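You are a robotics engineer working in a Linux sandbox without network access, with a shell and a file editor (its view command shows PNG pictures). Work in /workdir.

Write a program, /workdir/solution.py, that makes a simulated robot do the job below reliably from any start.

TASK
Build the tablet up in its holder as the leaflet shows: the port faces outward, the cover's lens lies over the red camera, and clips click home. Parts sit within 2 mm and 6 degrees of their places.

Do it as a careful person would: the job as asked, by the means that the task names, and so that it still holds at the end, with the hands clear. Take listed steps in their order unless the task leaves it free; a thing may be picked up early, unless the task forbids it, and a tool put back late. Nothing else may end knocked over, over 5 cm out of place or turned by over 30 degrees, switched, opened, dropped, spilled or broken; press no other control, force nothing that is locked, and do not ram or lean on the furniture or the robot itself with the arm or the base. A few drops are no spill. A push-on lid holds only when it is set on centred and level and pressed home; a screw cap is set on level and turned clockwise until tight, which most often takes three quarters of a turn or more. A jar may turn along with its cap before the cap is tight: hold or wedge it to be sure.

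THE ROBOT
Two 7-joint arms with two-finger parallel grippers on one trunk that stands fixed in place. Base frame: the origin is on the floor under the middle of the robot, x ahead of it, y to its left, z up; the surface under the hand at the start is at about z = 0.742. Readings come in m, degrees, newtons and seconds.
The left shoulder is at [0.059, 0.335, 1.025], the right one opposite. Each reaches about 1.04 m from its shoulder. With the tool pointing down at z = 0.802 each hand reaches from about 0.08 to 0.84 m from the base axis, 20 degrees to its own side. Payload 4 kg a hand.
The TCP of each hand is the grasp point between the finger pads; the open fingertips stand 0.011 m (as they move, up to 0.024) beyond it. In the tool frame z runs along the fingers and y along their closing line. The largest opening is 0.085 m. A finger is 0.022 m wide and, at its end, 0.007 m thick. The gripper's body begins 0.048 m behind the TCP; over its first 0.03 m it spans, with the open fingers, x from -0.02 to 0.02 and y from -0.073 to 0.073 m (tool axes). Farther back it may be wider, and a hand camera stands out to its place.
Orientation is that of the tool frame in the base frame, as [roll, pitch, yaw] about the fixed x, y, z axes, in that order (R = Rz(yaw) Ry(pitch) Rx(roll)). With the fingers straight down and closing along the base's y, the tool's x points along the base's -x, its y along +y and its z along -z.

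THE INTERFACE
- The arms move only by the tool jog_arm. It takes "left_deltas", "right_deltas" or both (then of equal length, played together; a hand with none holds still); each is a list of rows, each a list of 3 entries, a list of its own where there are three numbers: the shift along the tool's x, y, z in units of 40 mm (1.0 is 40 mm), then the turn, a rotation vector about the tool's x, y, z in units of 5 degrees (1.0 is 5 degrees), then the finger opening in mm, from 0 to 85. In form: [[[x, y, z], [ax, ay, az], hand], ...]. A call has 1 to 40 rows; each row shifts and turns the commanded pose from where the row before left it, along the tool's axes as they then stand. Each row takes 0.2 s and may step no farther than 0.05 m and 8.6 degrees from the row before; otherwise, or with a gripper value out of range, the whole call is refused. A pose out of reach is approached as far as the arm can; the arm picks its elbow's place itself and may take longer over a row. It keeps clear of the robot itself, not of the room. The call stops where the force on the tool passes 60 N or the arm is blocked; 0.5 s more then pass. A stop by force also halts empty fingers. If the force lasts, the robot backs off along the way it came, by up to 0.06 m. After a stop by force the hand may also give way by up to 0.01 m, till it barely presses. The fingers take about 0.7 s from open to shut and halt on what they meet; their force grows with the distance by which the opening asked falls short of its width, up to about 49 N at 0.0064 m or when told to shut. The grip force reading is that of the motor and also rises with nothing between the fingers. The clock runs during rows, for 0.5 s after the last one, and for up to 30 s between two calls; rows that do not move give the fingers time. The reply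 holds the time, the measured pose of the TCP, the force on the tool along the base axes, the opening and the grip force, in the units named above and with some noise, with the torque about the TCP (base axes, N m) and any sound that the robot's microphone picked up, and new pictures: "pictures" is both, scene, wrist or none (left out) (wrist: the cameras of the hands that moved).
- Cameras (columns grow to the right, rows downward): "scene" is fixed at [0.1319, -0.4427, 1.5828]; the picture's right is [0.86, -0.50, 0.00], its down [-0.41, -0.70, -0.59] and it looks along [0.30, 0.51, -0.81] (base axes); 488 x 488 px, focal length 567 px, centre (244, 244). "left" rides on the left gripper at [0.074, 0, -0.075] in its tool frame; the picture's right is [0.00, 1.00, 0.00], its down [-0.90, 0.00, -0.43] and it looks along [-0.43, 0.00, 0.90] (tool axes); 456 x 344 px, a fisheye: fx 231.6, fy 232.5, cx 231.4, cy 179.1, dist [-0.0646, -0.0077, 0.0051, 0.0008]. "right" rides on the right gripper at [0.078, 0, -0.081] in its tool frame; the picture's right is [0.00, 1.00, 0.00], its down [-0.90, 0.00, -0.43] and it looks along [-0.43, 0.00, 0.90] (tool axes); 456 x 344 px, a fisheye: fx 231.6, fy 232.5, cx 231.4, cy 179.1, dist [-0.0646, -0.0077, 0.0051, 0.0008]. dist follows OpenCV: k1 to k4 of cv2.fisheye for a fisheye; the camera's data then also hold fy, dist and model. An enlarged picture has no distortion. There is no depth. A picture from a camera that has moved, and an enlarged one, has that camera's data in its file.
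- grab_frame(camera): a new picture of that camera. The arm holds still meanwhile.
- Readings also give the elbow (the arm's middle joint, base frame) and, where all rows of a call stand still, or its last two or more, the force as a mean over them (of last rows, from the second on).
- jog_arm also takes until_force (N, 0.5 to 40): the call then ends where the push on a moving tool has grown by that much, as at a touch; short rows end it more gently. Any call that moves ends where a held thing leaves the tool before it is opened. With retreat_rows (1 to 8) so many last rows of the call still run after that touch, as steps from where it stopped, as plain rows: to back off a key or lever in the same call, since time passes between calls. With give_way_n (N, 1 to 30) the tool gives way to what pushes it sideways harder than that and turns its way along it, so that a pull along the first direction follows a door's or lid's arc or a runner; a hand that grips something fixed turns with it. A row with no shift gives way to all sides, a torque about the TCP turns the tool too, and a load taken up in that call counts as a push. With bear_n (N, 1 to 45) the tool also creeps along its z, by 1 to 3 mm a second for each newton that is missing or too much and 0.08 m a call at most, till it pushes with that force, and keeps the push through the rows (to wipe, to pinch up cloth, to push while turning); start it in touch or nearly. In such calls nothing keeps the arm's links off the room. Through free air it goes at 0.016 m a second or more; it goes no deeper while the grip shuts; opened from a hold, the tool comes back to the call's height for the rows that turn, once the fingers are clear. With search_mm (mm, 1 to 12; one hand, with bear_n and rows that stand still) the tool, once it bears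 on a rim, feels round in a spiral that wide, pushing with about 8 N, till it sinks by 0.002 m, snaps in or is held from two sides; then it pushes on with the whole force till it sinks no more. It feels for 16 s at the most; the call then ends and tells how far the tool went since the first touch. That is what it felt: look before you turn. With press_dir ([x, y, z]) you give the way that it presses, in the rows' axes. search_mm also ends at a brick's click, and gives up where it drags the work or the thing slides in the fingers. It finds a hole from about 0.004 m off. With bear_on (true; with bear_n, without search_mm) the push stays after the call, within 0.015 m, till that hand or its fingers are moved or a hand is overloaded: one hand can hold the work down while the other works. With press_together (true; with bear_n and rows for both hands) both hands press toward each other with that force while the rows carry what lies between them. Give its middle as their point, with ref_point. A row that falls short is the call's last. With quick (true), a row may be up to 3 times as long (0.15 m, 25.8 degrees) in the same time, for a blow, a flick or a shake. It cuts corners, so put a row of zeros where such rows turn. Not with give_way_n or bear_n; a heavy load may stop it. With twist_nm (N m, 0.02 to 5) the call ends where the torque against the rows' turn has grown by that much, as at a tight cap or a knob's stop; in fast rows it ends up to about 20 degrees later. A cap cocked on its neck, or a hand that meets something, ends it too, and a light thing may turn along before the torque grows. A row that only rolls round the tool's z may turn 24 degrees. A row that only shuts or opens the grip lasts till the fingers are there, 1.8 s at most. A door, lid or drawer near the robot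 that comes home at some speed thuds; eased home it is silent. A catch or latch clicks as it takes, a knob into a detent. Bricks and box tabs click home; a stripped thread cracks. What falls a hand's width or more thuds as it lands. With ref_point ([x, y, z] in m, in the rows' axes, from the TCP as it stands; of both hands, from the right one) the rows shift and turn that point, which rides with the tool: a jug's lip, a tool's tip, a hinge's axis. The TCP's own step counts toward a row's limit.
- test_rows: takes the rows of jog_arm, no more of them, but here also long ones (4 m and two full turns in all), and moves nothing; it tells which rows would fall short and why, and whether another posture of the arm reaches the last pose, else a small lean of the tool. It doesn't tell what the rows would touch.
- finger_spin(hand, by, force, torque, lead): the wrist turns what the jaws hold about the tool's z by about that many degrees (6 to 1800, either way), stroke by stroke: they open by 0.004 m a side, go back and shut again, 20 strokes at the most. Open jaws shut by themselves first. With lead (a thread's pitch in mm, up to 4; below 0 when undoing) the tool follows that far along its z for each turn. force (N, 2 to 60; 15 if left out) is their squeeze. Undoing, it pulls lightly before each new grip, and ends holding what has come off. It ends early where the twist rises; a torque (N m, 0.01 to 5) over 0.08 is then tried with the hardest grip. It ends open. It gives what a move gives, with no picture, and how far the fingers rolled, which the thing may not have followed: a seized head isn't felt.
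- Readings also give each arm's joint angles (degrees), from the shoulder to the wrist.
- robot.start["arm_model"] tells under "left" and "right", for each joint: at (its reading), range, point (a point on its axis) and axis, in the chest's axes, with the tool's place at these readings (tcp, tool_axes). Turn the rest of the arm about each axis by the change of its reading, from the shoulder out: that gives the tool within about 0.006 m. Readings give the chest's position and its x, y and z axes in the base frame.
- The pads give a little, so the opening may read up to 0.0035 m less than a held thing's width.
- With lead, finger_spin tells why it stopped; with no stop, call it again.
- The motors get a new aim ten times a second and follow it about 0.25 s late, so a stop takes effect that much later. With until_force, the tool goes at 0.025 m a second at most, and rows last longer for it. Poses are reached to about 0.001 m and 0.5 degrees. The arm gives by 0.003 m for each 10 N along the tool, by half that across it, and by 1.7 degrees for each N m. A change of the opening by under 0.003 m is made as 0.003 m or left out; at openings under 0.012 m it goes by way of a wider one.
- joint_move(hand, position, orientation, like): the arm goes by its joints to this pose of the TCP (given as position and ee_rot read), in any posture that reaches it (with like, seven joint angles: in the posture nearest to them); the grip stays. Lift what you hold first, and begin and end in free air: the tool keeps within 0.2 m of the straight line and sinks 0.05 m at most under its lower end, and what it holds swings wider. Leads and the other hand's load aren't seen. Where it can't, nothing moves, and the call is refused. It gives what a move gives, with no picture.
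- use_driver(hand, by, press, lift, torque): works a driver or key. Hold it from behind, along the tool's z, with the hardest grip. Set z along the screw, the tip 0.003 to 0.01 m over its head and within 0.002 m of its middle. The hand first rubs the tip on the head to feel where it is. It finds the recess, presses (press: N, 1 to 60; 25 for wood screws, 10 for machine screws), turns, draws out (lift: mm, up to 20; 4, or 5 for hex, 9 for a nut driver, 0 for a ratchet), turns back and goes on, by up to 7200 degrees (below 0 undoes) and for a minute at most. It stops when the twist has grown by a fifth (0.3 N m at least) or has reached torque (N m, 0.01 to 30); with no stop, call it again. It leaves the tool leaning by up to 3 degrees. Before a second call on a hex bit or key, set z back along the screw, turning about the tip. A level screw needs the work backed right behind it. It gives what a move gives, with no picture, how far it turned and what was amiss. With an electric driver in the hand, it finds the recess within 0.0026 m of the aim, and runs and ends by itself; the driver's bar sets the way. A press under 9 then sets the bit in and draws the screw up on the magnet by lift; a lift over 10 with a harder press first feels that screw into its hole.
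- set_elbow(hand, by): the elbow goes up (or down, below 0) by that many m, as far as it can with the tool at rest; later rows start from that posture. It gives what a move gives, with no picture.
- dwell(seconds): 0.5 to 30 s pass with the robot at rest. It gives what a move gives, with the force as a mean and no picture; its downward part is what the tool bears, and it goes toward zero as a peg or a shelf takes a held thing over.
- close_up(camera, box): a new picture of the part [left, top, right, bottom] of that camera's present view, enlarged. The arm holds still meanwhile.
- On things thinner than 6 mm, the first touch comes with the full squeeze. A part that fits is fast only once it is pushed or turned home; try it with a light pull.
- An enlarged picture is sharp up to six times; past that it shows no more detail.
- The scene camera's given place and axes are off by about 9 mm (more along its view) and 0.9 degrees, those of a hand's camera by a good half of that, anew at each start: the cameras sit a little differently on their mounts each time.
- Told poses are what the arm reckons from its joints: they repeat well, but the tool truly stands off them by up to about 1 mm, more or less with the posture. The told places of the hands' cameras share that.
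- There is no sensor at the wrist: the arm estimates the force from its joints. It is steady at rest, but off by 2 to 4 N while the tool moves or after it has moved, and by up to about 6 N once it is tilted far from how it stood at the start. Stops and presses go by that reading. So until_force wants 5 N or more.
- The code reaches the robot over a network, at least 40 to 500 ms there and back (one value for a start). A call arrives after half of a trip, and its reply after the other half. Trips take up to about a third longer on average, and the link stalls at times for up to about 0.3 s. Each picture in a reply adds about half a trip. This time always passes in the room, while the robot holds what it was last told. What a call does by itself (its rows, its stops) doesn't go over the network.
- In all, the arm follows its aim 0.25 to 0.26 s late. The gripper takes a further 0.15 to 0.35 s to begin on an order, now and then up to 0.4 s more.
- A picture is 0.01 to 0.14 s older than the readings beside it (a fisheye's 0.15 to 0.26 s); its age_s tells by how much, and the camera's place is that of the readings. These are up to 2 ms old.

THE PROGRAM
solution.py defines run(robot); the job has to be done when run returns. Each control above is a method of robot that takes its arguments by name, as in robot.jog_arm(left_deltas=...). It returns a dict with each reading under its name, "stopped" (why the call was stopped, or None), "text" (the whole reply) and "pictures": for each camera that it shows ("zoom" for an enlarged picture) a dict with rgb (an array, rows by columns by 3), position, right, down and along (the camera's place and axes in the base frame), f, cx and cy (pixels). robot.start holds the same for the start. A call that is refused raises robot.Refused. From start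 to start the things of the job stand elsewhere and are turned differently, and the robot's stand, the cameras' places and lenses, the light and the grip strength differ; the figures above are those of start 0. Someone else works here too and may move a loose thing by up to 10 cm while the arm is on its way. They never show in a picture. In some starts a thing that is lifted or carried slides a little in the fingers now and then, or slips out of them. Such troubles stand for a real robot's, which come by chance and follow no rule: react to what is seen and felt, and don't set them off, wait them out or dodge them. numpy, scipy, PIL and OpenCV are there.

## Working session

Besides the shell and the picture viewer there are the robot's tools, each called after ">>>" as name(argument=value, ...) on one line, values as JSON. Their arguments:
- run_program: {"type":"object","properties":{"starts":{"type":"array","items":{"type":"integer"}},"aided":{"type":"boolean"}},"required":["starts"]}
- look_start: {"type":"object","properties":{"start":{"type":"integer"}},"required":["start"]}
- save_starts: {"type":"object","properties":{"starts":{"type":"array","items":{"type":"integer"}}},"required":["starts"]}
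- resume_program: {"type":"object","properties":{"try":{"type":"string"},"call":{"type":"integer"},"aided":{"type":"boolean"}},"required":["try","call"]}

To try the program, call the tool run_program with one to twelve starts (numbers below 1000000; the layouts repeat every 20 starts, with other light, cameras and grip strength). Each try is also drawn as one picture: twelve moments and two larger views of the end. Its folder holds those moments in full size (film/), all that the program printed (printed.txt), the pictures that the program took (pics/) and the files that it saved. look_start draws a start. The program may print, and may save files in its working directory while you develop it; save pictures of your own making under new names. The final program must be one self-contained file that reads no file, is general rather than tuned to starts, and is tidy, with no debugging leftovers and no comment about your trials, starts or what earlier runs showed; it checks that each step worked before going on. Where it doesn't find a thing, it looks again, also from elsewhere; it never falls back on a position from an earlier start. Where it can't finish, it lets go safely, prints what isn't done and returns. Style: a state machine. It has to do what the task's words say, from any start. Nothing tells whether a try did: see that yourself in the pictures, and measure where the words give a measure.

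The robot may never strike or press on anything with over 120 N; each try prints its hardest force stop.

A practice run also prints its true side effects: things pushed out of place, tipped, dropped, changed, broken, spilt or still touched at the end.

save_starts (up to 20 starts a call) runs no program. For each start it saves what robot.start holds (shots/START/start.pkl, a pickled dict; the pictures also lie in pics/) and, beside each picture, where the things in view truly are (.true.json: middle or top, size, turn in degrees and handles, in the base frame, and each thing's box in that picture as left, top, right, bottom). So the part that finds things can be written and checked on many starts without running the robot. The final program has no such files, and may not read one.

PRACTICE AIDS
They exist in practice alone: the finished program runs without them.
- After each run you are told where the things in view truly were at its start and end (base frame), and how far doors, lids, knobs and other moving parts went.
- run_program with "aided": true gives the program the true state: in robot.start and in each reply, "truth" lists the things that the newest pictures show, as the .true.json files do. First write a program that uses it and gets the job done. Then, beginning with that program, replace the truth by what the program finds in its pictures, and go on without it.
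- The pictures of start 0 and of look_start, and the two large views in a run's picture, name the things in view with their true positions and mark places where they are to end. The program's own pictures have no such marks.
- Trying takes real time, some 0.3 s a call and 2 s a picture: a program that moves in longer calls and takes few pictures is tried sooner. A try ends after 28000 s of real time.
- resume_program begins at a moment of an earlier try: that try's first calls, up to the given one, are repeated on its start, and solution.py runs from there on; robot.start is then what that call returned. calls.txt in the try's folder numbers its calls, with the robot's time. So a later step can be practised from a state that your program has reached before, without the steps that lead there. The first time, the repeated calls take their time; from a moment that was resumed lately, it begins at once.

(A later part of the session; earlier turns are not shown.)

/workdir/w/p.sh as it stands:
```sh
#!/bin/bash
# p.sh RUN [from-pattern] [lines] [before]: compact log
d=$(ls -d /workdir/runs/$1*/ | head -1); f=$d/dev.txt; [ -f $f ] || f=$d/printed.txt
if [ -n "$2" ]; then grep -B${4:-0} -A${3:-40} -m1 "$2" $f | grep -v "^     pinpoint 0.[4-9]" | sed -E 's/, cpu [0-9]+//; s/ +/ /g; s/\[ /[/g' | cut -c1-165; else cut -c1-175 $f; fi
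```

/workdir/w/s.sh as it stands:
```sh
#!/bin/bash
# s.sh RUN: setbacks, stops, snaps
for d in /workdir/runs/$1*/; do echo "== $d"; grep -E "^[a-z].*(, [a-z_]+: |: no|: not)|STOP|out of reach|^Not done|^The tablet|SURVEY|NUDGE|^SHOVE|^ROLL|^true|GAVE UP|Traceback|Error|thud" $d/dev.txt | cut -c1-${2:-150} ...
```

```bash
cd /workdir && w/s.sh 038 130 70
```

```text
== /workdir/runs/038_start10/
      1 true, fault: left speaker pic 25 [([-65.0, -53.0, 6.0], 1)]
      1 left speaker, carry: let fall by the harness
      1 true, fault: right speaker pic 32 [([25.0, -73.0, 1.0], 32)]
      1 right speaker, carry: let fall by the harness
      1 true, fault: large camera pic 42 [([-43.0, 95.0, -9.0], 0)]
      1 large camera, carry: let fall by the harness
      1 true, fault: antenna pic 51 [([-73.0, -59.0, 8.0], 105)]
      1 antenna, carry: let fall by the harness
      1 SURVEY antenna [call 225, 547 s, cpu 113]
      1 NUDGE antenna [call 276, 685 s, cpu 151]
      3 antenna, pick: the fingers did not close on it
      1 NUDGE antenna [call 358, 918 s, cpu 237]
      1 antenna, nudge: it is not felt where it was seen
      1 ROLL antenna [call 389, 1003 s, cpu 258]
      1 true, fault: small camera pic 118 [([32.0, 52.0, 4.0], 14)]
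      1 small camera, carry: let fall by the harness
      1 true, fault: port board pic 127 [([49.0, -62.0, 5.0], 0)]
      1 port board, carry: let fall by the harness
      1 port board, seat: it cannot be set in as it is held
      1 true, fault: vibration motor pic 137 [([112.0, -9.0, -2.0], 0)]
      1 vibration motor, carry: let fall by the harness
      1 true, fault: main board pic 145 [([107.0, -34.0, 4.0], 16)]
      1 main board, carry: let fall by the harness
      1 true, fault: modem pic 154 [([15.0, -89.0, -11.0], 180)]
      1 modem, carry: let fall by the harness
      1 SURVEY modem [call 647, 1654 s, cpu 428]
      1 ROLL modem [call 704, 1786 s, cpu 453]
      1 true, fault: card reader pic 190 [([135.0, -59.0, -11.0], 180)]
      1 card reader, carry: let fall by the harness
      1 SURVEY card reader [call 772, 1955 s, cpu 479]
      1 ROLL card reader [call 832, 2098 s, cpu 510]
      1 true, fault: shield can pic 225 [([38.0, -57.0, 4.0], 11)]
      1 shield can, carry: let fall by the harness
      1 true, fault: left battery pic 232 [([113.0, 8.0, 1.0], 28)]
      1 left battery, carry: let fall by the harness
      1 true, fault: right battery pic 243 [([10.0, -77.0, 2.0], 16)]
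      1 right battery, carry: let fall by the harness
      1 SHOVE right battery [call 988, 2494 s, cpu 609]
      1 NUDGE right battery [call 997, 2518 s, cpu 616]
      1 SHOVE right battery [call 1006, 2546 s, cpu 625]
      1 right battery, shove: the right arm did not get there (out of reach)
      1 SHOVE right battery [call 1017, 2580 s, cpu 634]
      1 right battery, shove: the left arm did not get there (out of reach)
      1 SHOVE right battery [call 1029, 2620 s, cpu 645]
      1 right battery, shove: the right arm did not get there (out of reach)
      1 SHOVE right battery [call 1039, 2649 s, cpu 652]
      1 right battery, shove: the right arm did not get there (out of reach)
      1 SHOVE right battery [call 1050, 2682 s, cpu 660]
      1 right battery, shove: the left arm did not get there (out of reach)
      1 SHOVE right battery [call 1063, 2728 s, cpu 672]
      1 right battery, shove: the left arm did not get there (out of reach)
      1 SHOVE right battery [call 1073, 2759 s, cpu 680]
      1 right battery, shove: the right arm did not get there (out of reach)
      1 SHOVE right battery [call 1083, 2789 s, cpu 688]
      1 right battery, shove: the right arm did not get there (out of reach)
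      1 SHOVE right battery [call 1097, 2835 s, cpu 699]
      1 right battery, shove: the left arm did not get there (out of reach)
      1 GAVE UP right battery
      1 true, fault: left bridge pic 260 [([58.0, -63.0, 4.0], 0)]
      1 left bridge, carry: let fall by the harness
      1 true, fault: right bridge pic 267 [([8.0, -63.0, 7.0], 21)]
      1 right bridge, carry: let fall by the harness
      2 right bridge, pick: a finger met something beside it
      1 right bridge, check: it lies off its place
      1    [1289] heard: thud thud
      1 true, fault: pen pic 295 []
      1 pen, carry: let fall by the harness
      1 SURVEY pen [call 1304, 3406 s, cpu 873]
      1 SURVEY pen [call 1350, 3538 s, cpu 913]
      1 NUDGE pen [call 1376, 3609 s, cpu 939]
snaps: 6
== /workdir/runs/038_start3/
      1 true, fault: left speaker pic 25 [([-126.0, 13.0, -1.0], 90)]
      1 left speaker, carry: let fall by the harness
      1 SURVEY right speaker [call 113, 292 s, cpu 72]
      3 right speaker, pick: the fingers did not close on it
      1 NUDGE right speaker [call 221, 626 s, cpu 222]
      1 right speaker, pick: the fingers did not close on it
      1 NUDGE right speaker [call 258, 744 s, cpu 278]
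      2 right speaker, pick: the fingers did not close on it
      2 right speaker, approach: it is no longer where it was seen
      1 NUDGE right speaker [call 345, 1028 s, cpu 415]
      1 GAVE UP right speaker
      1 true, fault: large camera pic 121 [([-12.0, -36.0, 4.0], 180)]
      1 large camera, carry: let fall by the harness
      1 SURVEY large camera [call 384, 1124 s, cpu 434]
      1 large camera, find: the left arm did not get there (out of reach)
      1 ROLL large camera [call 457, 1297 s, cpu 464]
      1 true, fault: antenna pic 159 [([-93.0, -53.0, 8.0], 28)]
      1 antenna, carry: let fall by the harness
      1 true, fault: small camera pic 168 [([126.0, -13.0, -9.0], 0)]
      1 small camera, carry: let fall by the harness
      3 small camera, pick: a finger met something beside it
      1 SHOVE small camera [call 592, 1616 s, cpu 524]
      3 small camera, pick: a finger met something beside it
      1 SHOVE small camera [call 631, 1712 s, cpu 545]
      3 small camera, pick: a finger met something beside it
      1 GAVE UP small camera
      1 true, fault: port board pic 194 [([13.0, -61.0, 6.0], 0)]
      1 port board, carry: let fall by the harness
      1 true, fault: vibration motor pic 204 [([121.0, -32.0, -5.0], 90)]
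      1 vibration motor, carry: let fall by the harness
      1 SURVEY vibration motor [call 741, 1997 s, cpu 629]
      1    [779] STOP stopped in row 3 (left hand): the force on the tool passed its limit at 66 N (the readings are from after the stop);
      1 vibration motor, find: the left arm did not get there (stopped in row 3 (left hand): the force on the tool passed its limit at 66 
      1 vibration motor, pick: the fingers did not close on it
      2 vibration motor, pick: a finger met something beside it
      1 SHOVE vibration motor [call 897, 2403 s, cpu 751]
      3 vibration motor, pick: a finger met something beside it
      1 SHOVE vibration motor [call 996, 2660 s, cpu 820]
      1 vibration motor, shove: the fingers found no room beside it
      1 SHOVE vibration motor [call 1029, 2754 s, cpu 845]
      1 GAVE UP vibration motor
      1 true, fault: main board pic 323 [([108.0, -20.0, 5.0], 6)]
      1 main board, carry: let fall by the harness
      1 true, fault: modem pic 330 [([46.0, -89.0, -10.0], 0)]
      1 modem, carry: let fall by the harness
      1 card reader, pick: a finger met something beside it
      1 true, fault: card reader pic 343 [([-17.0, -109.0, -10.0], 0)]
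      1 card reader, carry: let fall by the harness
      1 true, fault: shield can pic 352 [([108.0, -29.0, 2.0], 34)]
      1 shield can, carry: let fall by the harness
      1 shield can, approach: it is no longer where it was seen
      3 shield can, pick: the fingers did not close on it
      1 NUDGE shield can [call 1276, 3387 s, cpu 1045]
      3 shield can, pick: the fingers did not close on it
      1 NUDGE shield can [call 1337, 3560 s, cpu 1107]
      1 GAVE UP shield can
      1 true, fault: left battery pic 384 [([118.0, 50.0, 3.0], 19)]
      1 left battery, carry: let fall by the harness
      1 true, fault: right battery pic 395 [([31.0, -72.0, 3.0], 17)]
      1 right battery, carry: let fall by the harness
      1 SHOVE right battery [call 1417, 3782 s, cpu 1175]
      1 right battery, shove: the right arm did not get there (out of reach)
      1 SHOVE right battery [call 1428, 3816 s, cpu 1184]
      1    [1429] STOP stopped in row 5 (left hand): the held thing left the tool; the commanded pose is now the measured one
      1 right battery, shove: it slipped out of the fingers
      1 SHOVE right battery [call 1434, 3839 s, cpu 1195]
      1 SHOVE right battery [call 1443, 3862 s, cpu 1204]
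      1 SHOVE right battery [call 1452, 3886 s, cpu 1213]
      1 SHOVE right battery [call 1461, 3909 s, cpu 1221]
      1 SHOVE right battery [call 1470, 3933 s, cpu 1231]
snaps: 4
== /workdir/runs/038_start6/
      1 true, fault: left speaker pic 25 [([-131.0, -61.0, -4.0], 155)]
      1 left speaker, carry: let fall by the harness
      1 SURVEY right speaker [call 114, 264 s, cpu 67]
      1 right speaker, pick: the fingers did not close on it
      1 NUDGE right speaker [call 180, 455 s, cpu 154]
      1 right speaker, pick: the fingers did not close on it
      1 NUDGE right speaker [call 219, 577 s, cpu 215]
      1 NUDGE right speaker [call 236, 627 s, cpu 244]
      1 right speaker, pick: the fingers did not close on it
      1 NUDGE right speaker [call 279, 750 s, cpu 303]
      1 NUDGE right speaker [call 296, 803 s, cpu 333]
      1 right speaker, pick: the fingers did not close on it
      1 NUDGE right speaker [call 335, 918 s, cpu 389]
      1 GAVE UP right speaker
      1 true, fault: large camera pic 112 [([146.0, -45.0, -8.0], 180)]
      1 large camera, carry: let fall by the harness
      1 SURVEY large camera [call 370, 996 s, cpu 408]
      1    [397] STOP stopped in row 15 (right hand): the force on the tool passed its limit at 66 N (the readings are from after the stop
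      1 large camera, find: the right arm did not get there (stopped in row 15 (right hand): the force on the tool passed its limit at 66 
      1 ROLL large camera [call 431, 1124 s, cpu 430]
      1 true, fault: antenna pic 147 [([40.0, -86.0, -9.0], 180)]
      1 antenna, carry: let fall by the harness
      1 SURVEY antenna [call 490, 1261 s, cpu 459]
      1 ROLL antenna [call 547, 1384 s, cpu 493]
      1 true, fault: small camera pic 183 [([112.0, 30.0, -1.0], 0)]
      1 small camera, carry: let fall by the harness
      1 small camera, pick: the fingers did not close on it
      1 NUDGE small camera [call 614, 1525 s, cpu 526]
      1 SURVEY small camera [call 633, 1572 s, cpu 535]
      1 ROLL small camera [call 690, 1680 s, cpu 553]
      1 true, fault: port board pic 222 [([-56.0, -57.0, 6.0], 2)]
      1 port board, carry: let fall by the harness
      1 port board, check: it lies off its place
      1 true, fault: vibration motor pic 235 [([95.0, 5.0, 5.0], 17)]
      1 vibration motor, carry: let fall by the harness
      1    [858] STOP stopped in row 4 (right hand): the held thing left the tool; the commanded pose is now the measured one
      1 true, fault: main board pic 244 [([114.0, -77.0, -2.0], 33)]
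      1 main board, carry: let fall by the harness
      1 main board, pick: the fingers did not close on it
      1 SURVEY main board [call 895, 2185 s, cpu 736]
      1 SURVEY main board [call 942, 2366 s, cpu 827]
      1 main board, pick: the fingers did not close on it
      1 SURVEY main board [call 1000, 2585 s, cpu 945]
      1 main board: not found
      1 Not done: main board, modem, card reader, shield can, left battery, right battery, left bridge, right bridge, cover, pen
snaps: 0
```

```bash
cd /workdir && grep -h -o "expo [0-9]*" runs/0[23]*/dev.txt | sort | uniq -c | sort -k3 -n | tail -12; for k in 201 213 214 215 216; do echo "== $k"; cat runs/035_start$k/printed.txt; done
```

```text
    750 expo 0
      1 expo 10
      1 expo 12
      1 expo 25
      1 expo 26
      2 expo 44
      1 expo 49
      1 expo 66
== 201
left speaker, approach: it is no longer where it was seen
left battery, carry: it slipped out of the fingers
right battery, pick: a finger met something beside it
left bridge, carry: it slipped out of the fingers
The tablet is built.
== 213
main board, carry: it slipped out of the fingers
main board, approach: it is no longer where it was seen
The tablet is built.
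== 214
port board, carry: it slipped out of the fingers
The tablet is built.
== 215
left speaker, approach: it is no longer where it was seen
large camera, press: it did not go home
antenna, carry: it slipped out of the fingers
right battery, carry: it slipped out of the fingers
cover, carry: it slipped out of the fingers
The tablet is built.
== 216
small camera, pick: the fingers did not close on it
The tablet is built.
```

```bash
cd /workdir && w/p.sh 038_start6 "SURVEY right speaker" 75 | cut -c1-150
```

```text
SURVEY right speaker [call 114, 264 s]
 leads [(492.0, -145.0, 754.0, 89), (497.0, 21.0, 761.0, 89), (209.0, 321.0, 742.0, 89), (785.0, -243.0, 742.0, 75), (209.0, -320.0, 742.0, 89)]
FIND right speaker [call 139, 306 s]
 pinpoint 0.27
 leads [(492.0, -143.0, 754.0, 89), (551.0, -146.0, 754.0, 89), (570.0, -146.0, 754.0, 7)]
 pinpoint 0.28
 pinpoint 0.21
 pinpoint 0.04
RUMMAGE right speaker [call 155, 364 s]
 leads [(491.0, -144.0, 754.0, 89), (459.0, 71.0, 742.0, 109), (209.0, -320.0, 742.0, 89), (209.0, 321.0, 742.0, 89), (209.0, -194.0, 742.0, 89)]
 #40 fit_freely SPEAKER/2 q=0.00 [490.45 -140.44 754.01] yaw 90.9 tilt 0.0 d [0. 0. 0. 0. 0. 0.]
 #41 fit SPEAKER/2 q=0.80 [487.4 -142.05 760.66] yaw 89.9 tilt 32.0 d [-2. -0.33 -2.53 9.26 6.09 -4.2 ]
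 #42 fit SPEAKER/2 q=0.82 [487.41 -142.24 759.21] yaw 89.9 tilt 30.6 d [0.32 0.64 -2.74 14.4 -8.62 0.25]
 #43 fit SPEAKER/2 q=0.89 [492.11 -144.26 757.71] yaw 85.6 tilt 40.8 d [-1.32 -1.6 -0.99 -4.12 18.52 -3.51]
 #44 fit SPEAKER/2 q=0.57 [493.02 -142.75 755.45] yaw 90.0 tilt 20.9 d [0.72 0.92 -6.26 -3.91 -7.86 -1.25]
 #45 fit SPEAKER/2 q=0.84 [493.55 -138.52 758.41] yaw 89.9 tilt 29.1 d [1.55 0.24 -2.43 -7.12 -0.89 -1.58]
 #46 fit SPEAKER/2 q=0.78 [492.02 -136.46 759.59] yaw 95.4 tilt 37.7 d [1.24 0.71 -2.42 8.48 -21.51 -2.54]
 #47 fit SPEAKER/2 q=0.69 [492.14 -136.59 757.65] yaw 94.4 tilt 36.0 d [0.94 -1.75 -0.9 -5.12 -13.58 2.22]
 #48 fit SPEAKER/2 q=0.91 [489.51 -136.19 764.28] yaw 83.9 tilt 41.3 d [2.82 -0.21 2.04 -9.27 -25.52 1.19]
 #49 fit SPEAKER/2 q=0.85 [487.05 -140.9 769.62] yaw 90.1 tilt 41.2 d [-1.05 0.11 1.51 -1.3 5. -5.57]
 #50 fit SPEAKER/2 q=0.59 [487.95 -142.68 758.09] yaw 90.0 tilt 5.2 d [4.72 -4.98 -6.79 -34.52 -30.11 -2.28]
 #51 fit SPEAKER/2 q=0.91 [491.39 -143.99 764.9 ] yaw 83.2 tilt 46.7 d [-1.99 -0.87 2.96 -4.19 4.4 -5.25]
 #52 fit SPEAKER/2 q=0.61 [493.69 -142.57 757.01] yaw 89.8 tilt 29.8 d [5.33 4.93 -7.89 1.32 -21.21 -4.48]
 #53 fit SPEAKER/2 q=0.82 [494.2 -140.85 770.02] yaw 89.9 tilt 43.1 d [-1.12 -0.61 1.59 -0.54 6.18 4.25]
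 #54 fit SPEAKER/2 q=0.50 [493.26 -137.85 760.25] yaw 90.1 tilt 7.5 d [-4.5 3.6 -4.9 34.37 35.6 -0.85]
 #55 fit SPEAKER/2 q=0.89 [491.22 -136.13 765.04] yaw 95.1 tilt 41.8 d [2.2 -0.83 2.96 -4.44 0.55 3.14]
 #56 fit SPEAKER/2 q=0.64 [487.42 -138.54 762.76] yaw 89.4 tilt 34.3 d [-3.86 -2.19 -2.84 2.89 19.29 -4.71]
APPROACH right speaker [call 158, 388 s]
 #57 fit_freely SPEAKER/2 q=0.66 [490.59 -136.1 765.56] yaw 90.4 tilt 41.7 d [0.98 -0.93 1. -5.06 -0.85 4.96]
PICK right speaker [call 160, 394 s]
 grip right hand [490.57 -140.76 785.26] yaw -90 rel [-9.64 0.09 17.81 -0.46 -41.74 0.18] w 36.0 room 2.1 bite 6.7 False cost -1.93 expo 0
 feel None tips 755.8 rel [0.63 -0.04 1.41] [-0.5, -0.3, 5.0]
 fingers 31.0 -> 31.4, 0 N [-0.2, 0.3, -1.9]
 fingers 39.5 -> 39.6, 0 N [-1.0, 0.5, -1.3]
right speaker, pick: the fingers did not close on it
RECOVER right speaker [call 167, 408 s]
FIND right speaker [call 168, 409 s]
 pinpoint 0.29
 leads [(492.0, -143.0, 754.0, 89), (550.0, -146.0, 754.0, 89), (522.0, -144.0, 754.0, 177)]
 pinpoint 0.28
 pinpoint 0.22
 #58 fit_freely SPEAKER q=0.29 [553.25 -146.74 753.98] yaw 89.8 tilt 0.0 d [-0.11 -0.3 -0.01 0.04 -0.01 1.16]
 #59 fit SPEAKER q=0.51 [549.6 -145.91 769.2 ] yaw 91.5 tilt 22.8 d [0.59 1.98 5.1 0.81 0.9 2.72]
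 #60 fit SPEAKER q=0.53 [549.72 -145.51 768.55] yaw 90.2 tilt 22.7 d [1.56 1.83 4.76 6.51 -17.68 5.54]
 #61 fit SPEAKER q=0.37 [552.44 -150.62 758.18] yaw 94.3 tilt 30.3 d [-0.45 -0.12 -2.69 6.66 7.41 4.58]
 #62 fit SPEAKER q=0.54 [555.48 -145.38 766.74] yaw 89.5 tilt 30.4 d [2.21 -2.36 3.38 -14.47 -18.43 -4.52]
 #63 fit SPEAKER q=0.54 [555.49 -145.29 766.28] yaw 89.8 tilt 30.4 d [1.36 -2. 3.35 -8.1 -3.96 -0.67]
 #64 fit SPEAKER q=0.54 [555.48 -145.25 766.2 ] yaw 89.9 tilt 30.0 d [0.34 -2.21 2.65 -13.89 10.67 3.52]
 #65 fit SPEAKER q=0.49 [550.38 -145.13 764.68] yaw 90.0 tilt 19.8 d [0.44 2.07 4.32 19.5 17.83 -1.68]
 #66 fit SPEAKER q=0.54 [549.76 -145.41 768.34] yaw 90.0 tilt 22.6 d [0.39 1.66 4.03 6.86 11.74 -0.41]
 #67 fit SPEAKER q=0.55 [547.68 -145.41 768.6 ] yaw 90.0 tilt 33.2 d [1.03 -0.7 0.05 -8.97 -2.51 3.64]
 #68 fit SPEAKER q=0.33 [547.2 -148.63 768.55] yaw 88.9 tilt 39.2 d [0.73 1.71 0.51 5.65 -11.59 -1.19]
 #69 fit SPEAKER q=0.36 [554.25 -150.72 760.72] yaw 80.2 tilt 34.7 d [2.44 -2.11 -1.87 -14.66 -11.51 -8.94]
 #70 fit SPEAKER q=0.42 [554.15 -151.1 772.31] yaw 71.5 tilt 44.8 d [-2.18 -0.27 1.4 3.1 6.77 -4.6 ]
 #71 fit SPEAKER q=0.57 [556.54 -145.62 770.98] yaw 89.8 tilt 39.7 d [1.03 -1.73 1.87 2.42 -3.33 -1.36]
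 #72 fit SPEAKER q=0.43 [555.58 -144.47 774.4 ] yaw 96.4 tilt 39.1 d [0.97 -2.66 3.47 -5.72 15.33 10.09]
 #73 fit SPEAKER q=0.33 [551.48 -141.46 765.89] yaw 92.3 tilt 53.1 d [1.75 0.88 1.3 -0.49 -11.08 2.2 ]
 #74 fit SPEAKER q=0.58 [547.8 -145.33 767.71] yaw 89.9 tilt 32.7 d [-2.01 1. 0.65 2.68 25.15 -4.88]
RUMMAGE right speaker [call 176, 428 s]
 leads [(491.0, -144.0, 754.0, 89), (459.0, 71.0, 742.0, 109), (209.0, -320.0, 742.0, 89), (209.0, 321.0, 742.0, 89), (209.0, -194.0, 742.0, 89)]
 #75 fit_freely SPEAKER/2 q=0.60 [489.1 -138.5 753.99] yaw 90.2 tilt 0.2 d [2.23 0.35 -0.02 -0.03 0.23 -0.79]
APPROACH right speaker [call 178, 450 s]
 #76 fit_freely SPEAKER/2 q=0.93 [490. -138.69 750.32] yaw 89.8 tilt 1.4 d [-0.18 -0.9 -3.67 -0.08 1.13 -0.32]
NUDGE right speaker [call 180, 455 s]
 feel 778.1 tips 754.2 rel [0.4 0.29 2.9 ] [-0.7, 0.1, 2.0]
 bear 8 z 778.4 [-17.8, -23.0, 8.3]
FIND right speaker [call 185, 469 s]
 pinpoint 0.27
 leads [(488.0, -142.0, 754.0, 89), (564.0, 16.0, 754.0, 89)]
 pinpoint 0.29
 pinpoint 0.17
RUMMAGE right speaker [call 194, 491 s]
 leads [(491.0, -144.0, 754.0, 89), (459.0, 71.0, 742.0, 109), (209.0, -320.0, 742.0, 89), (209.0, 321.0, 742.0, 89), (209.0, -194.0, 742.0, 89)]
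```

```bash
cd /workdir && w/p.sh 038_start10 "true, fault: right battery" 50 | cut -c1-150; echo ......; w/p.sh 038_start6 "true, fault: main board" 40 | cut -c1-150
```

```text
true, fault: right battery pic 243 [([10.0, -77.0, 2.0], 16)]
right battery, carry: let fall by the harness
RECOVER right battery [call 986, 2487 s]
FIND right battery [call 986, 2487 s]
 #163 fit_freely BATTERY q=0.92 [547.22 -64.05 755.3 ] yaw 139.7 tilt 16.1 d [-0.04 0.04 6.22 -11.24 11.54 -0.68]
APPROACH right battery [call 988, 2494 s]
SHOVE right battery [call 988, 2494 s]
 feel 767.0 tips 743.1 rel [-0.28 -0.17 6.04] [-1.1, -1.3, 3.6]
FIND right battery [call 995, 2513 s]
 #164 fit_freely BATTERY q=0.82 [550.22 -69.22 755.53] yaw 136.4 tilt 15.4 d [-0.11 -0.69 6.64 -11.44 10.36 -0.62]
APPROACH right battery [call 997, 2518 s]
NUDGE right battery [call 997, 2518 s]
 feel 788.6 tips 764.7 rel [-0.34 0.28 9.41] [-1.1, -2.6, 6.1]
 bear 8 z 780.8 [0.9, -1.3, 9.1]
FIND right battery [call 1003, 2542 s]
 #165 fit_freely BATTERY q=0.90 [525.96 -63.63 751.62] yaw 143.0 tilt 11.5 d [0.13 0.24 5.54 -7.26 8.96 0.02]
APPROACH right battery [call 1006, 2546 s]
SHOVE right battery [call 1006, 2546 s]
right battery, shove: the right arm did not get there (out of reach)
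RECOVER right battery [call 1008, 2559 s]
FIND right battery [call 1014, 2571 s]
 #166 fit_freely BATTERY q=0.84 [525.08 -65.06 750.58] yaw 143.1 tilt 10.6 d [-0.32 0.84 4.49 -7.32 7.67 -0.47]
APPROACH right battery [call 1017, 2580 s]
SHOVE right battery [call 1017, 2580 s]
right battery, shove: the left arm did not get there (out of reach)
RECOVER right battery [call 1019, 2592 s]
RELOCATE right battery [call 1025, 2606 s]
 #167 fit built q=0.61 [622.05 -59.73 754.51] yaw -90.1 tilt 0.0 d [-0.61 -1.06 0.12 -0.01 -0.01 -0.09]
FIND right battery [call 1027, 2611 s]
 #168 fit_freely BATTERY q=0.86 [525.95 -63.51 751.44] yaw 143.0 tilt 11.0 d [-0.11 -0.27 6.23 -7.04 8.39 -0.02]
APPROACH right battery [call 1029, 2620 s]
SHOVE right battery [call 1029, 2620 s]
right battery, shove: the right arm did not get there (out of reach)
RECOVER right battery [call 1031, 2632 s]
FIND right battery [call 1037, 2643 s]
 #169 fit_freely BATTERY q=0.85 [525.89 -63.81 751.54] yaw 143.0 tilt 10.9 d [-0.26 -0.01 5.46 -6.97 8.37 0.01]
APPROACH right battery [call 1039, 2649 s]
SHOVE right battery [call 1039, 2649 s]
right battery, shove: the right arm did not get there (out of reach)
RECOVER right battery [call 1041, 2662 s]
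FIND right battery [call 1047, 2672 s]
 #170 fit_freely BATTERY q=0.85 [524.92 -64.5 750.7 ] yaw 143.2 tilt 10.8 d [-0.46 -0.29 4.61 -6.85 8.4 0.15]
APPROACH right battery [call 1050, 2682 s]
SHOVE right battery [call 1050, 2682 s]
......
true, fault: main board pic 244 [([114.0, -77.0, -2.0], 33)]
main board, carry: let fall by the harness
RECOVER main board [call 862, 2053 s]
FIND main board [call 862, 2053 s]
 pinpoint 0.13
 leads [(444.0, -173.0, 742.0, -87), (490.0, -142.0, 754.0, -1)]
 pinpoint 0.25
 #277 fit_freely BOARD q=0.79 [445.49 -173.31 750.35] yaw -86.0 tilt 33.7 d [-0.21 0.51 2.16 33.72 -0.1 0.83]
APPROACH main board [call 868, 2080 s]
 #278 fit_freely BOARD q=0.77 [445.51 -173.27 750.35] yaw -86.0 tilt 34.3 d [-0.04 0.02 -0.01 0.57 -0.01 0.04]
PICK main board [call 870, 2092 s]
 grip right hand [446.41 -202.34 767.67] yaw -86 rel [29.16 8.72 14.79 -33.72 24.59 -7.59] w 24.8 room 0.0 bite 1.5 False cost 3.94 expo 0
 feel 768.1 tips 744.8 rel [0.29 0.24 6.82] [0.0, -0.4, 0.6]
 fingers 22.8 -> 23.3, 0 N [-1.5, -0.3, 4.1]
 fingers 28.3 -> 28.1, 0 N [-0.3, 0.9, -1.4]
main board, pick: the fingers did not close on it
RECOVER main board [call 877, 2102 s]
FIND main board [call 878, 2103 s]
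 pinpoint 0.19
 leads [(444.0, -173.0, 742.0, -87), (492.0, -141.0, 754.0, -5)]
 pinpoint 0.21
 pinpoint 0.08
 pinpoint 0.08
 pinpoint 0.09
 pinpoint 0.08
SURVEY main board [call 895, 2185 s]
 leads [(448.0, -172.0, 742.0, -87), (292.0, 310.0, 742.0, 90), (486.0, -146.0, 754.0, -1), (560.0, -60.0, 754.0, 90), (569.0, 290.0, 742.0, 0)]
FIND main board [call 920, 2234 s]
 pinpoint 0.21
 leads [(445.0, -172.0, 742.0, -87), (491.0, -140.0, 754.0, -5)]
 pinpoint 0.21
 pinpoint 0.08
 pinpoint 0.09
 pinpoint 0.12
 pinpoint 0.07
 pinpoint 0.07
RUMMAGE main board [call 942, 2366 s]
SURVEY main board [call 942, 2366 s]
 leads [(448.0, -171.0, 742.0, -87), (292.0, 310.0, 742.0, 90), (499.0, -146.0, 754.0, -1), (526.0, -149.0, 754.0, 0), (560.0, -60.0, 754.0, 90)]
FIND main board [call 959, 2402 s]
 pinpoint 0.19
```

```bash
cd /workdir && w/p.sh 038_start3 "true, fault: small camera" 130 | grep -E "grip|feel|^[A-Za-z]|fit_freely" | cut -c1-150 | head -60
```

```text
true, fault: small camera pic 168 [([126.0, -13.0, -9.0], 0)]
small camera, carry: let fall by the harness
RECOVER small camera [call 558, 1524 s]
FIND small camera [call 558, 1524 s]
 #280 fit_freely SMALL_CAMERA q=0.63 [506.24 -85.92 750.69] yaw 5.9 tilt 0.1 d [0.28 -0.16 -0.02 0. -0.1 5.92]
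APPROACH small camera [call 562, 1540 s]
 #281 fit_freely SMALL_CAMERA q=0.63 [507.37 -88.02 741.25] yaw 5.3 tilt 9.8 d [0.89 -2.21 -9.43 -9.36 -2.73 -0.84]
PICK small camera [call 564, 1546 s]
 grip right hand [507.37 -88.02 768.1 ] yaw -85 rel [0. 0. 26.85 0. 0. -0. ] w 11.0 room 2.7 bite 1.2 True cost 0.36 expo 0
 feel 771.0 tips 746.9 rel [-0.37 0.32 11.66] [-1.0, -2.8, 1.8]
small camera, pick: a finger met something beside it
RECOVER small camera [call 568, 1555 s]
FIND small camera [call 569, 1557 s]
 #282 fit_freely SMALL_CAMERA q=0.94 [506.84 -86.62 742.17] yaw 96.7 tilt 0.3 d [-0.02 0.06 -0.02 0.11 0.29 -0.14]
APPROACH small camera [call 571, 1561 s]
 #283 fit_freely SMALL_CAMERA q=0.81 [506.77 -86.71 741.79] yaw 96.3 tilt 0.7 d [-0.08 0.08 -0.38 -0.01 0.38 -0.37]
PICK small camera [call 573, 1566 s]
 grip right hand [506.77 -86.71 766.34] yaw -84 rel [0. 0. 24.55 0. 0. 90. ] w 11.0 room 0.4 bite 3.5 False cost 1.97 expo 0
 feel 770.9 tips 746.8 rel [-0.07 1.01 11.02] [-0.7, -3.4, 4.0]
small camera, pick: a finger met something beside it
RECOVER small camera [call 576, 1572 s]
RELOCATE small camera [call 577, 1575 s]
FIND small camera [call 581, 1585 s]
 #285 fit_freely SMALL_CAMERA q=0.91 [506.59 -86.63 742.16] yaw 6.4 tilt 0.3 d [-0.17 0.1 -0.02 -0.25 0.19 1.37]
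APPROACH small camera [call 584, 1599 s]
 #286 fit_freely SMALL_CAMERA q=0.89 [506.59 -86.66 742.37] yaw 6.3 tilt 0.7 d [-0. -0.03 0.21 -0.36 0.07 -0.11]
PICK small camera [call 586, 1604 s]
 grip right hand [507.41 -94.11 766.92] yaw -84 rel [0. 7.5 24.55 0. 0. 90. ] w 11.0 room 0.4 bite 3.5 False cost 2.41 expo 0
 feel 770.8 tips 746.7 rel [0.49 0.21 10.34] [0.9, -2.3, 2.5]
small camera, pick: a finger met something beside it
RECOVER small camera [call 589, 1611 s]
FIND small camera [call 590, 1613 s]
 #287 fit_freely SMALL_CAMERA q=0.92 [506.77 -86.7 742.17] yaw 95.4 tilt 0.3 d [-0.04 0.05 -0.02 0.11 0.26 -1.39]
APPROACH small camera [call 592, 1616 s]
SHOVE small camera [call 592, 1616 s]
 feel 766.0 tips 742.1 rel [0.16 -0.58 5.94] [-0.3, -1.7, 1.5]
FIND small camera [call 599, 1632 s]
 #288 fit_freely SMALL_CAMERA q=0.96 [477.44 -86.49 742.18] yaw 94.6 tilt 0.2 d [0.15 0.09 -0.01 0.02 0.19 0.3 ]
APPROACH small camera [call 601, 1636 s]
 #289 fit_freely SMALL_CAMERA q=0.81 [477.38 -86.52 742.03] yaw 94.9 tilt 0.4 d [-0.03 0.06 -0.15 -0.04 0.19 0.33]
PICK small camera [call 603, 1641 s]
 grip right hand [477.38 -86.52 768.88] yaw -85 rel [0. 0. 26.85 0. 0. 0. ] w 11.0 room 2.7 bite 1.2 True cost 0.34 expo 0
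 feel 771.0 tips 746.9 rel [0.32 -0.18 10.88] [1.0, -2.8, 2.1]
small camera, pick: a finger met something beside it
RECOVER small camera [call 606, 1648 s]
FIND small camera [call 607, 1650 s]
 #290 fit_freely SMALL_CAMERA q=0.94 [477.49 -86.67 742.17] yaw 95.4 tilt 0.3 d [-0.13 0.15 -0.01 0.15 0.29 1.08]
APPROACH small camera [call 609, 1654 s]
 #291 fit_freely SMALL_CAMERA q=0.81 [477.45 -86.76 741.6 ] yaw 95.4 tilt 0.7 d [-0.08 0.05 -0.57 0.08 0.36 0. ]
PICK small camera [call 611, 1659 s]
 grip right hand [478.15 -94.22 768.45] yaw -85 rel [7.5 0. 26.85 0. 0. 0. ] w 11.0 room 2.7 bite 1.2 True cost 0.78 expo 0
 feel 771.0 tips 746.9 rel [0.55 0.12 11.31] [1.1, -2.0, 4.2]
small camera, pick: a finger met something beside it
RECOVER small camera [call 614, 1666 s]
RELOCATE small camera [call 615, 1668 s]
FIND small camera [call 619, 1677 s]
 #293 fit_freely SMALL_CAMERA q=0.95 [477.69 -86.7 742.19] yaw 5.6 tilt 0.1 d [0.02 0.05 0. 0.02 0.11 0.64]
APPROACH small camera [call 621, 1685 s]
 #294 fit_freely SMALL_CAMERA q=0.84 [477.77 -86.66 741.85] yaw 5.9 tilt 0.1 d [0.08 0.03 -0.33 0.05 -0.08 0.28]
PICK small camera [call 623, 1690 s]
```

```bash
cd /workdir && w/p.sh 038_start3 "true, fault: shield can" 200 | grep -vE " fit " | cut -c1-150 | head -50; cat w/v.py
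```

```text
true, fault: shield can pic 352 [([108.0, -29.0, 2.0], 34)]
shield can, carry: let fall by the harness
RECOVER shield can [call 1220, 3216 s]
FIND shield can [call 1220, 3216 s]
 pinpoint 0.31
 #638 fit_freely SHIELD q=0.50 [489.77 -41.85 754.03] yaw 0.1 tilt 0.3 d [-0.84 -0.46 0.02 0.31 0.14 0.06]
APPROACH shield can [call 1222, 3222 s]
 #655 fit_freely SHIELD q=0.30 [490.05 -42.24 761.97] yaw 0.1 tilt 6.6 d [-0.03 -0.07 0.85 0.14 -0.02 -0.18]
shield can, approach: it is no longer where it was seen
RECOVER shield can [call 1224, 3233 s]
FIND shield can [call 1225, 3235 s]
 pinpoint 0.34
 #656 fit_freely SHIELD q=0.41 [477.83 -19.24 754. ] yaw 0.2 tilt 0.1 d [-0.06 -0.26 -0. 0.1 0.07 0.22]
 leads [(557.0, -24.0, 754.0, 0), (524.0, -41.0, 754.0, 0), (541.0, -25.0, 754.0, 0)]
 #673 fit_freely SHIELD q=0.59 [557.67 -23.33 753.97] yaw 0.6 tilt 0.1 d [-0.22 0.15 -0.01 -0.06 -0.05 0.6 ]
APPROACH shield can [call 1231, 3253 s]
 #674 fit_freely SHIELD q=0.66 [557.78 -22.76 753.99] yaw 0.4 tilt 0.2 d [0.12 0.57 0.02 -0.17 0.04 -0.18]
PICK shield can [call 1233, 3261 s]
 grip right hand [557.82 -27.17 783.27] yaw -90 rel [0. -4.41 29.28 19.61 19.61 -88.44] w 30.0 room 0.4 bite 0.3 True cost 6.26 expo 0
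 feel 781.5 tips 758.7 rel [0.38 -0.23 5.15] [-1.7, -1.7, 4.0]
 fingers 25.0 -> 25.2, 0 N [-0.7, -2.3, -0.6]
 fingers 33.5 -> 33.1, 0 N [-0.6, -2.2, -1.7]
shield can, pick: the fingers did not close on it
RECOVER shield can [call 1240, 3278 s]
RELOCATE shield can [call 1241, 3279 s]
FIND shield can [call 1246, 3291 s]
 #676 fit_freely SHIELD q=0.56 [558.24 -23.65 754.01] yaw -0.6 tilt 0.1 d [-0.02 0.04 0.03 0.03 -0.12 -0.62]
APPROACH shield can [call 1248, 3301 s]
 #677 fit_freely SHIELD q=0.68 [557.77 -23.19 754. ] yaw 0.2 tilt 0.3 d [-0.48 0.45 -0.01 -0.13 -0.13 0.78]
PICK shield can [call 1250, 3310 s]
 grip left hand [557.79 -28.78 783.27] yaw 90 rel [-0. -5.59 29.27 -19.61 19.61 88.44] w 30.0 room 0.4 bite 0.3 True cost 7.31 expo 0
 feel 781.5 tips 758.7 rel [0.71 -0.72 5.15] [-0.1, 1.3, 3.2]
 fingers 25.0 -> 24.8, 0 N [2.4, 0.1, 1.1]
 fingers 33.5 -> 33.7, 0 N [-0.2, -0.4, -0.2]
shield can, pick: the fingers did not close on it
RECOVER shield can [call 1257, 3328 s]
FIND shield can [call 1258, 3329 s]
 #678 fit_freely SHIELD q=0.66 [557.63 -23.64 753.7 ] yaw 0.5 tilt 0.1 d [-0.14 0.51 -0.01 -0.11 -0.04 0.53]
APPROACH shield can [call 1260, 3339 s]
 #679 fit_freely SHIELD q=0.59 [557.65 -24.22 753.72] yaw 0.3 tilt 0.2 d [0.01 -0.58 0.03 0. -0.15 -0.21]
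PICK shield can [call 1262, 3348 s]
 grip left hand [557.62 -18.63 783.27] yaw -90 rel [-0. -5.59 29.55 -19.61 19.61 88.44] w 30.0 room 0.4 bite 0.1 True cost 8.88 expo 0
 feel 781.7 tips 758.9 rel [0.18 -0.47 5.35] [-1.9, 0.7, 5.4]
 fingers 25.0 -> 25.6, 0 N [-0.7, -0.5, -0.3]
 fingers 33.5 -> 33.7, 0 N [-3.3, 0.1, 0.1]
shield can, pick: the fingers did not close on it
RECOVER shield can [call 1269, 3364 s]
FIND shield can [call 1270, 3366 s]
 #680 fit_freely SHIELD q=0.52 [558.41 -23.51 753.74] yaw -0.5 tilt 0.1 d [0.05 -0.04 0.04 0.07 -0.12 -0.49]
 leads [(558.0, -24.0, 754.0, 0), (525.0, -41.0, 756.0, 0), (543.0, -24.0, 754.0, 0)]
# v.py RUN cols size idx...   (idx: shot numbers, a-b ranges; pN raw picture; suffix r = no overlay)
from lib import *
import sys
L=Log(sys.argv[1]); cols,sz=int(sys.argv[2]),int(sys.argv[3]); ims=[]
for a in sys.argv[4:]:
    raw=a.endswith('r'); a=a.rstrip('r')
    if a[0]=='p':
        for i in range(int(a[1:].split('-')[0]),int(a[1:].split('-')[-1])+1): ims.append(label(cv2.resize(L.pic(i).data['rgb'],(sz,sz),interpolation=cv2.INTER_AREA),'p%d'%i))
        continue
    for i in range(int(a.split('-')[0]),int(a.split('-')[-1])+1):
        P,m,at,o=L.get(i)
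        im=np.clip(P[-1].data['rgb']*1.2,0,255).astype(np.uint8) if raw else overlay(P[-1],m,at,o)
        ims.append(label(cv2.resize(im,(sz,sz),interpolation=cv2.INTER_AREA if im.shape[0]>sz else cv2.INTER_CUBIC),'%d %s'%(i,L.shots[i]['tag'])))
save('/workdir/w/a.png',tile(ims,cols))
```

```bash
cd /workdir/w && python3 v.py 038_start3 4 380 282r 283r 288r 289r 638r 655r 656r 674r
```

```text
(no output)
```

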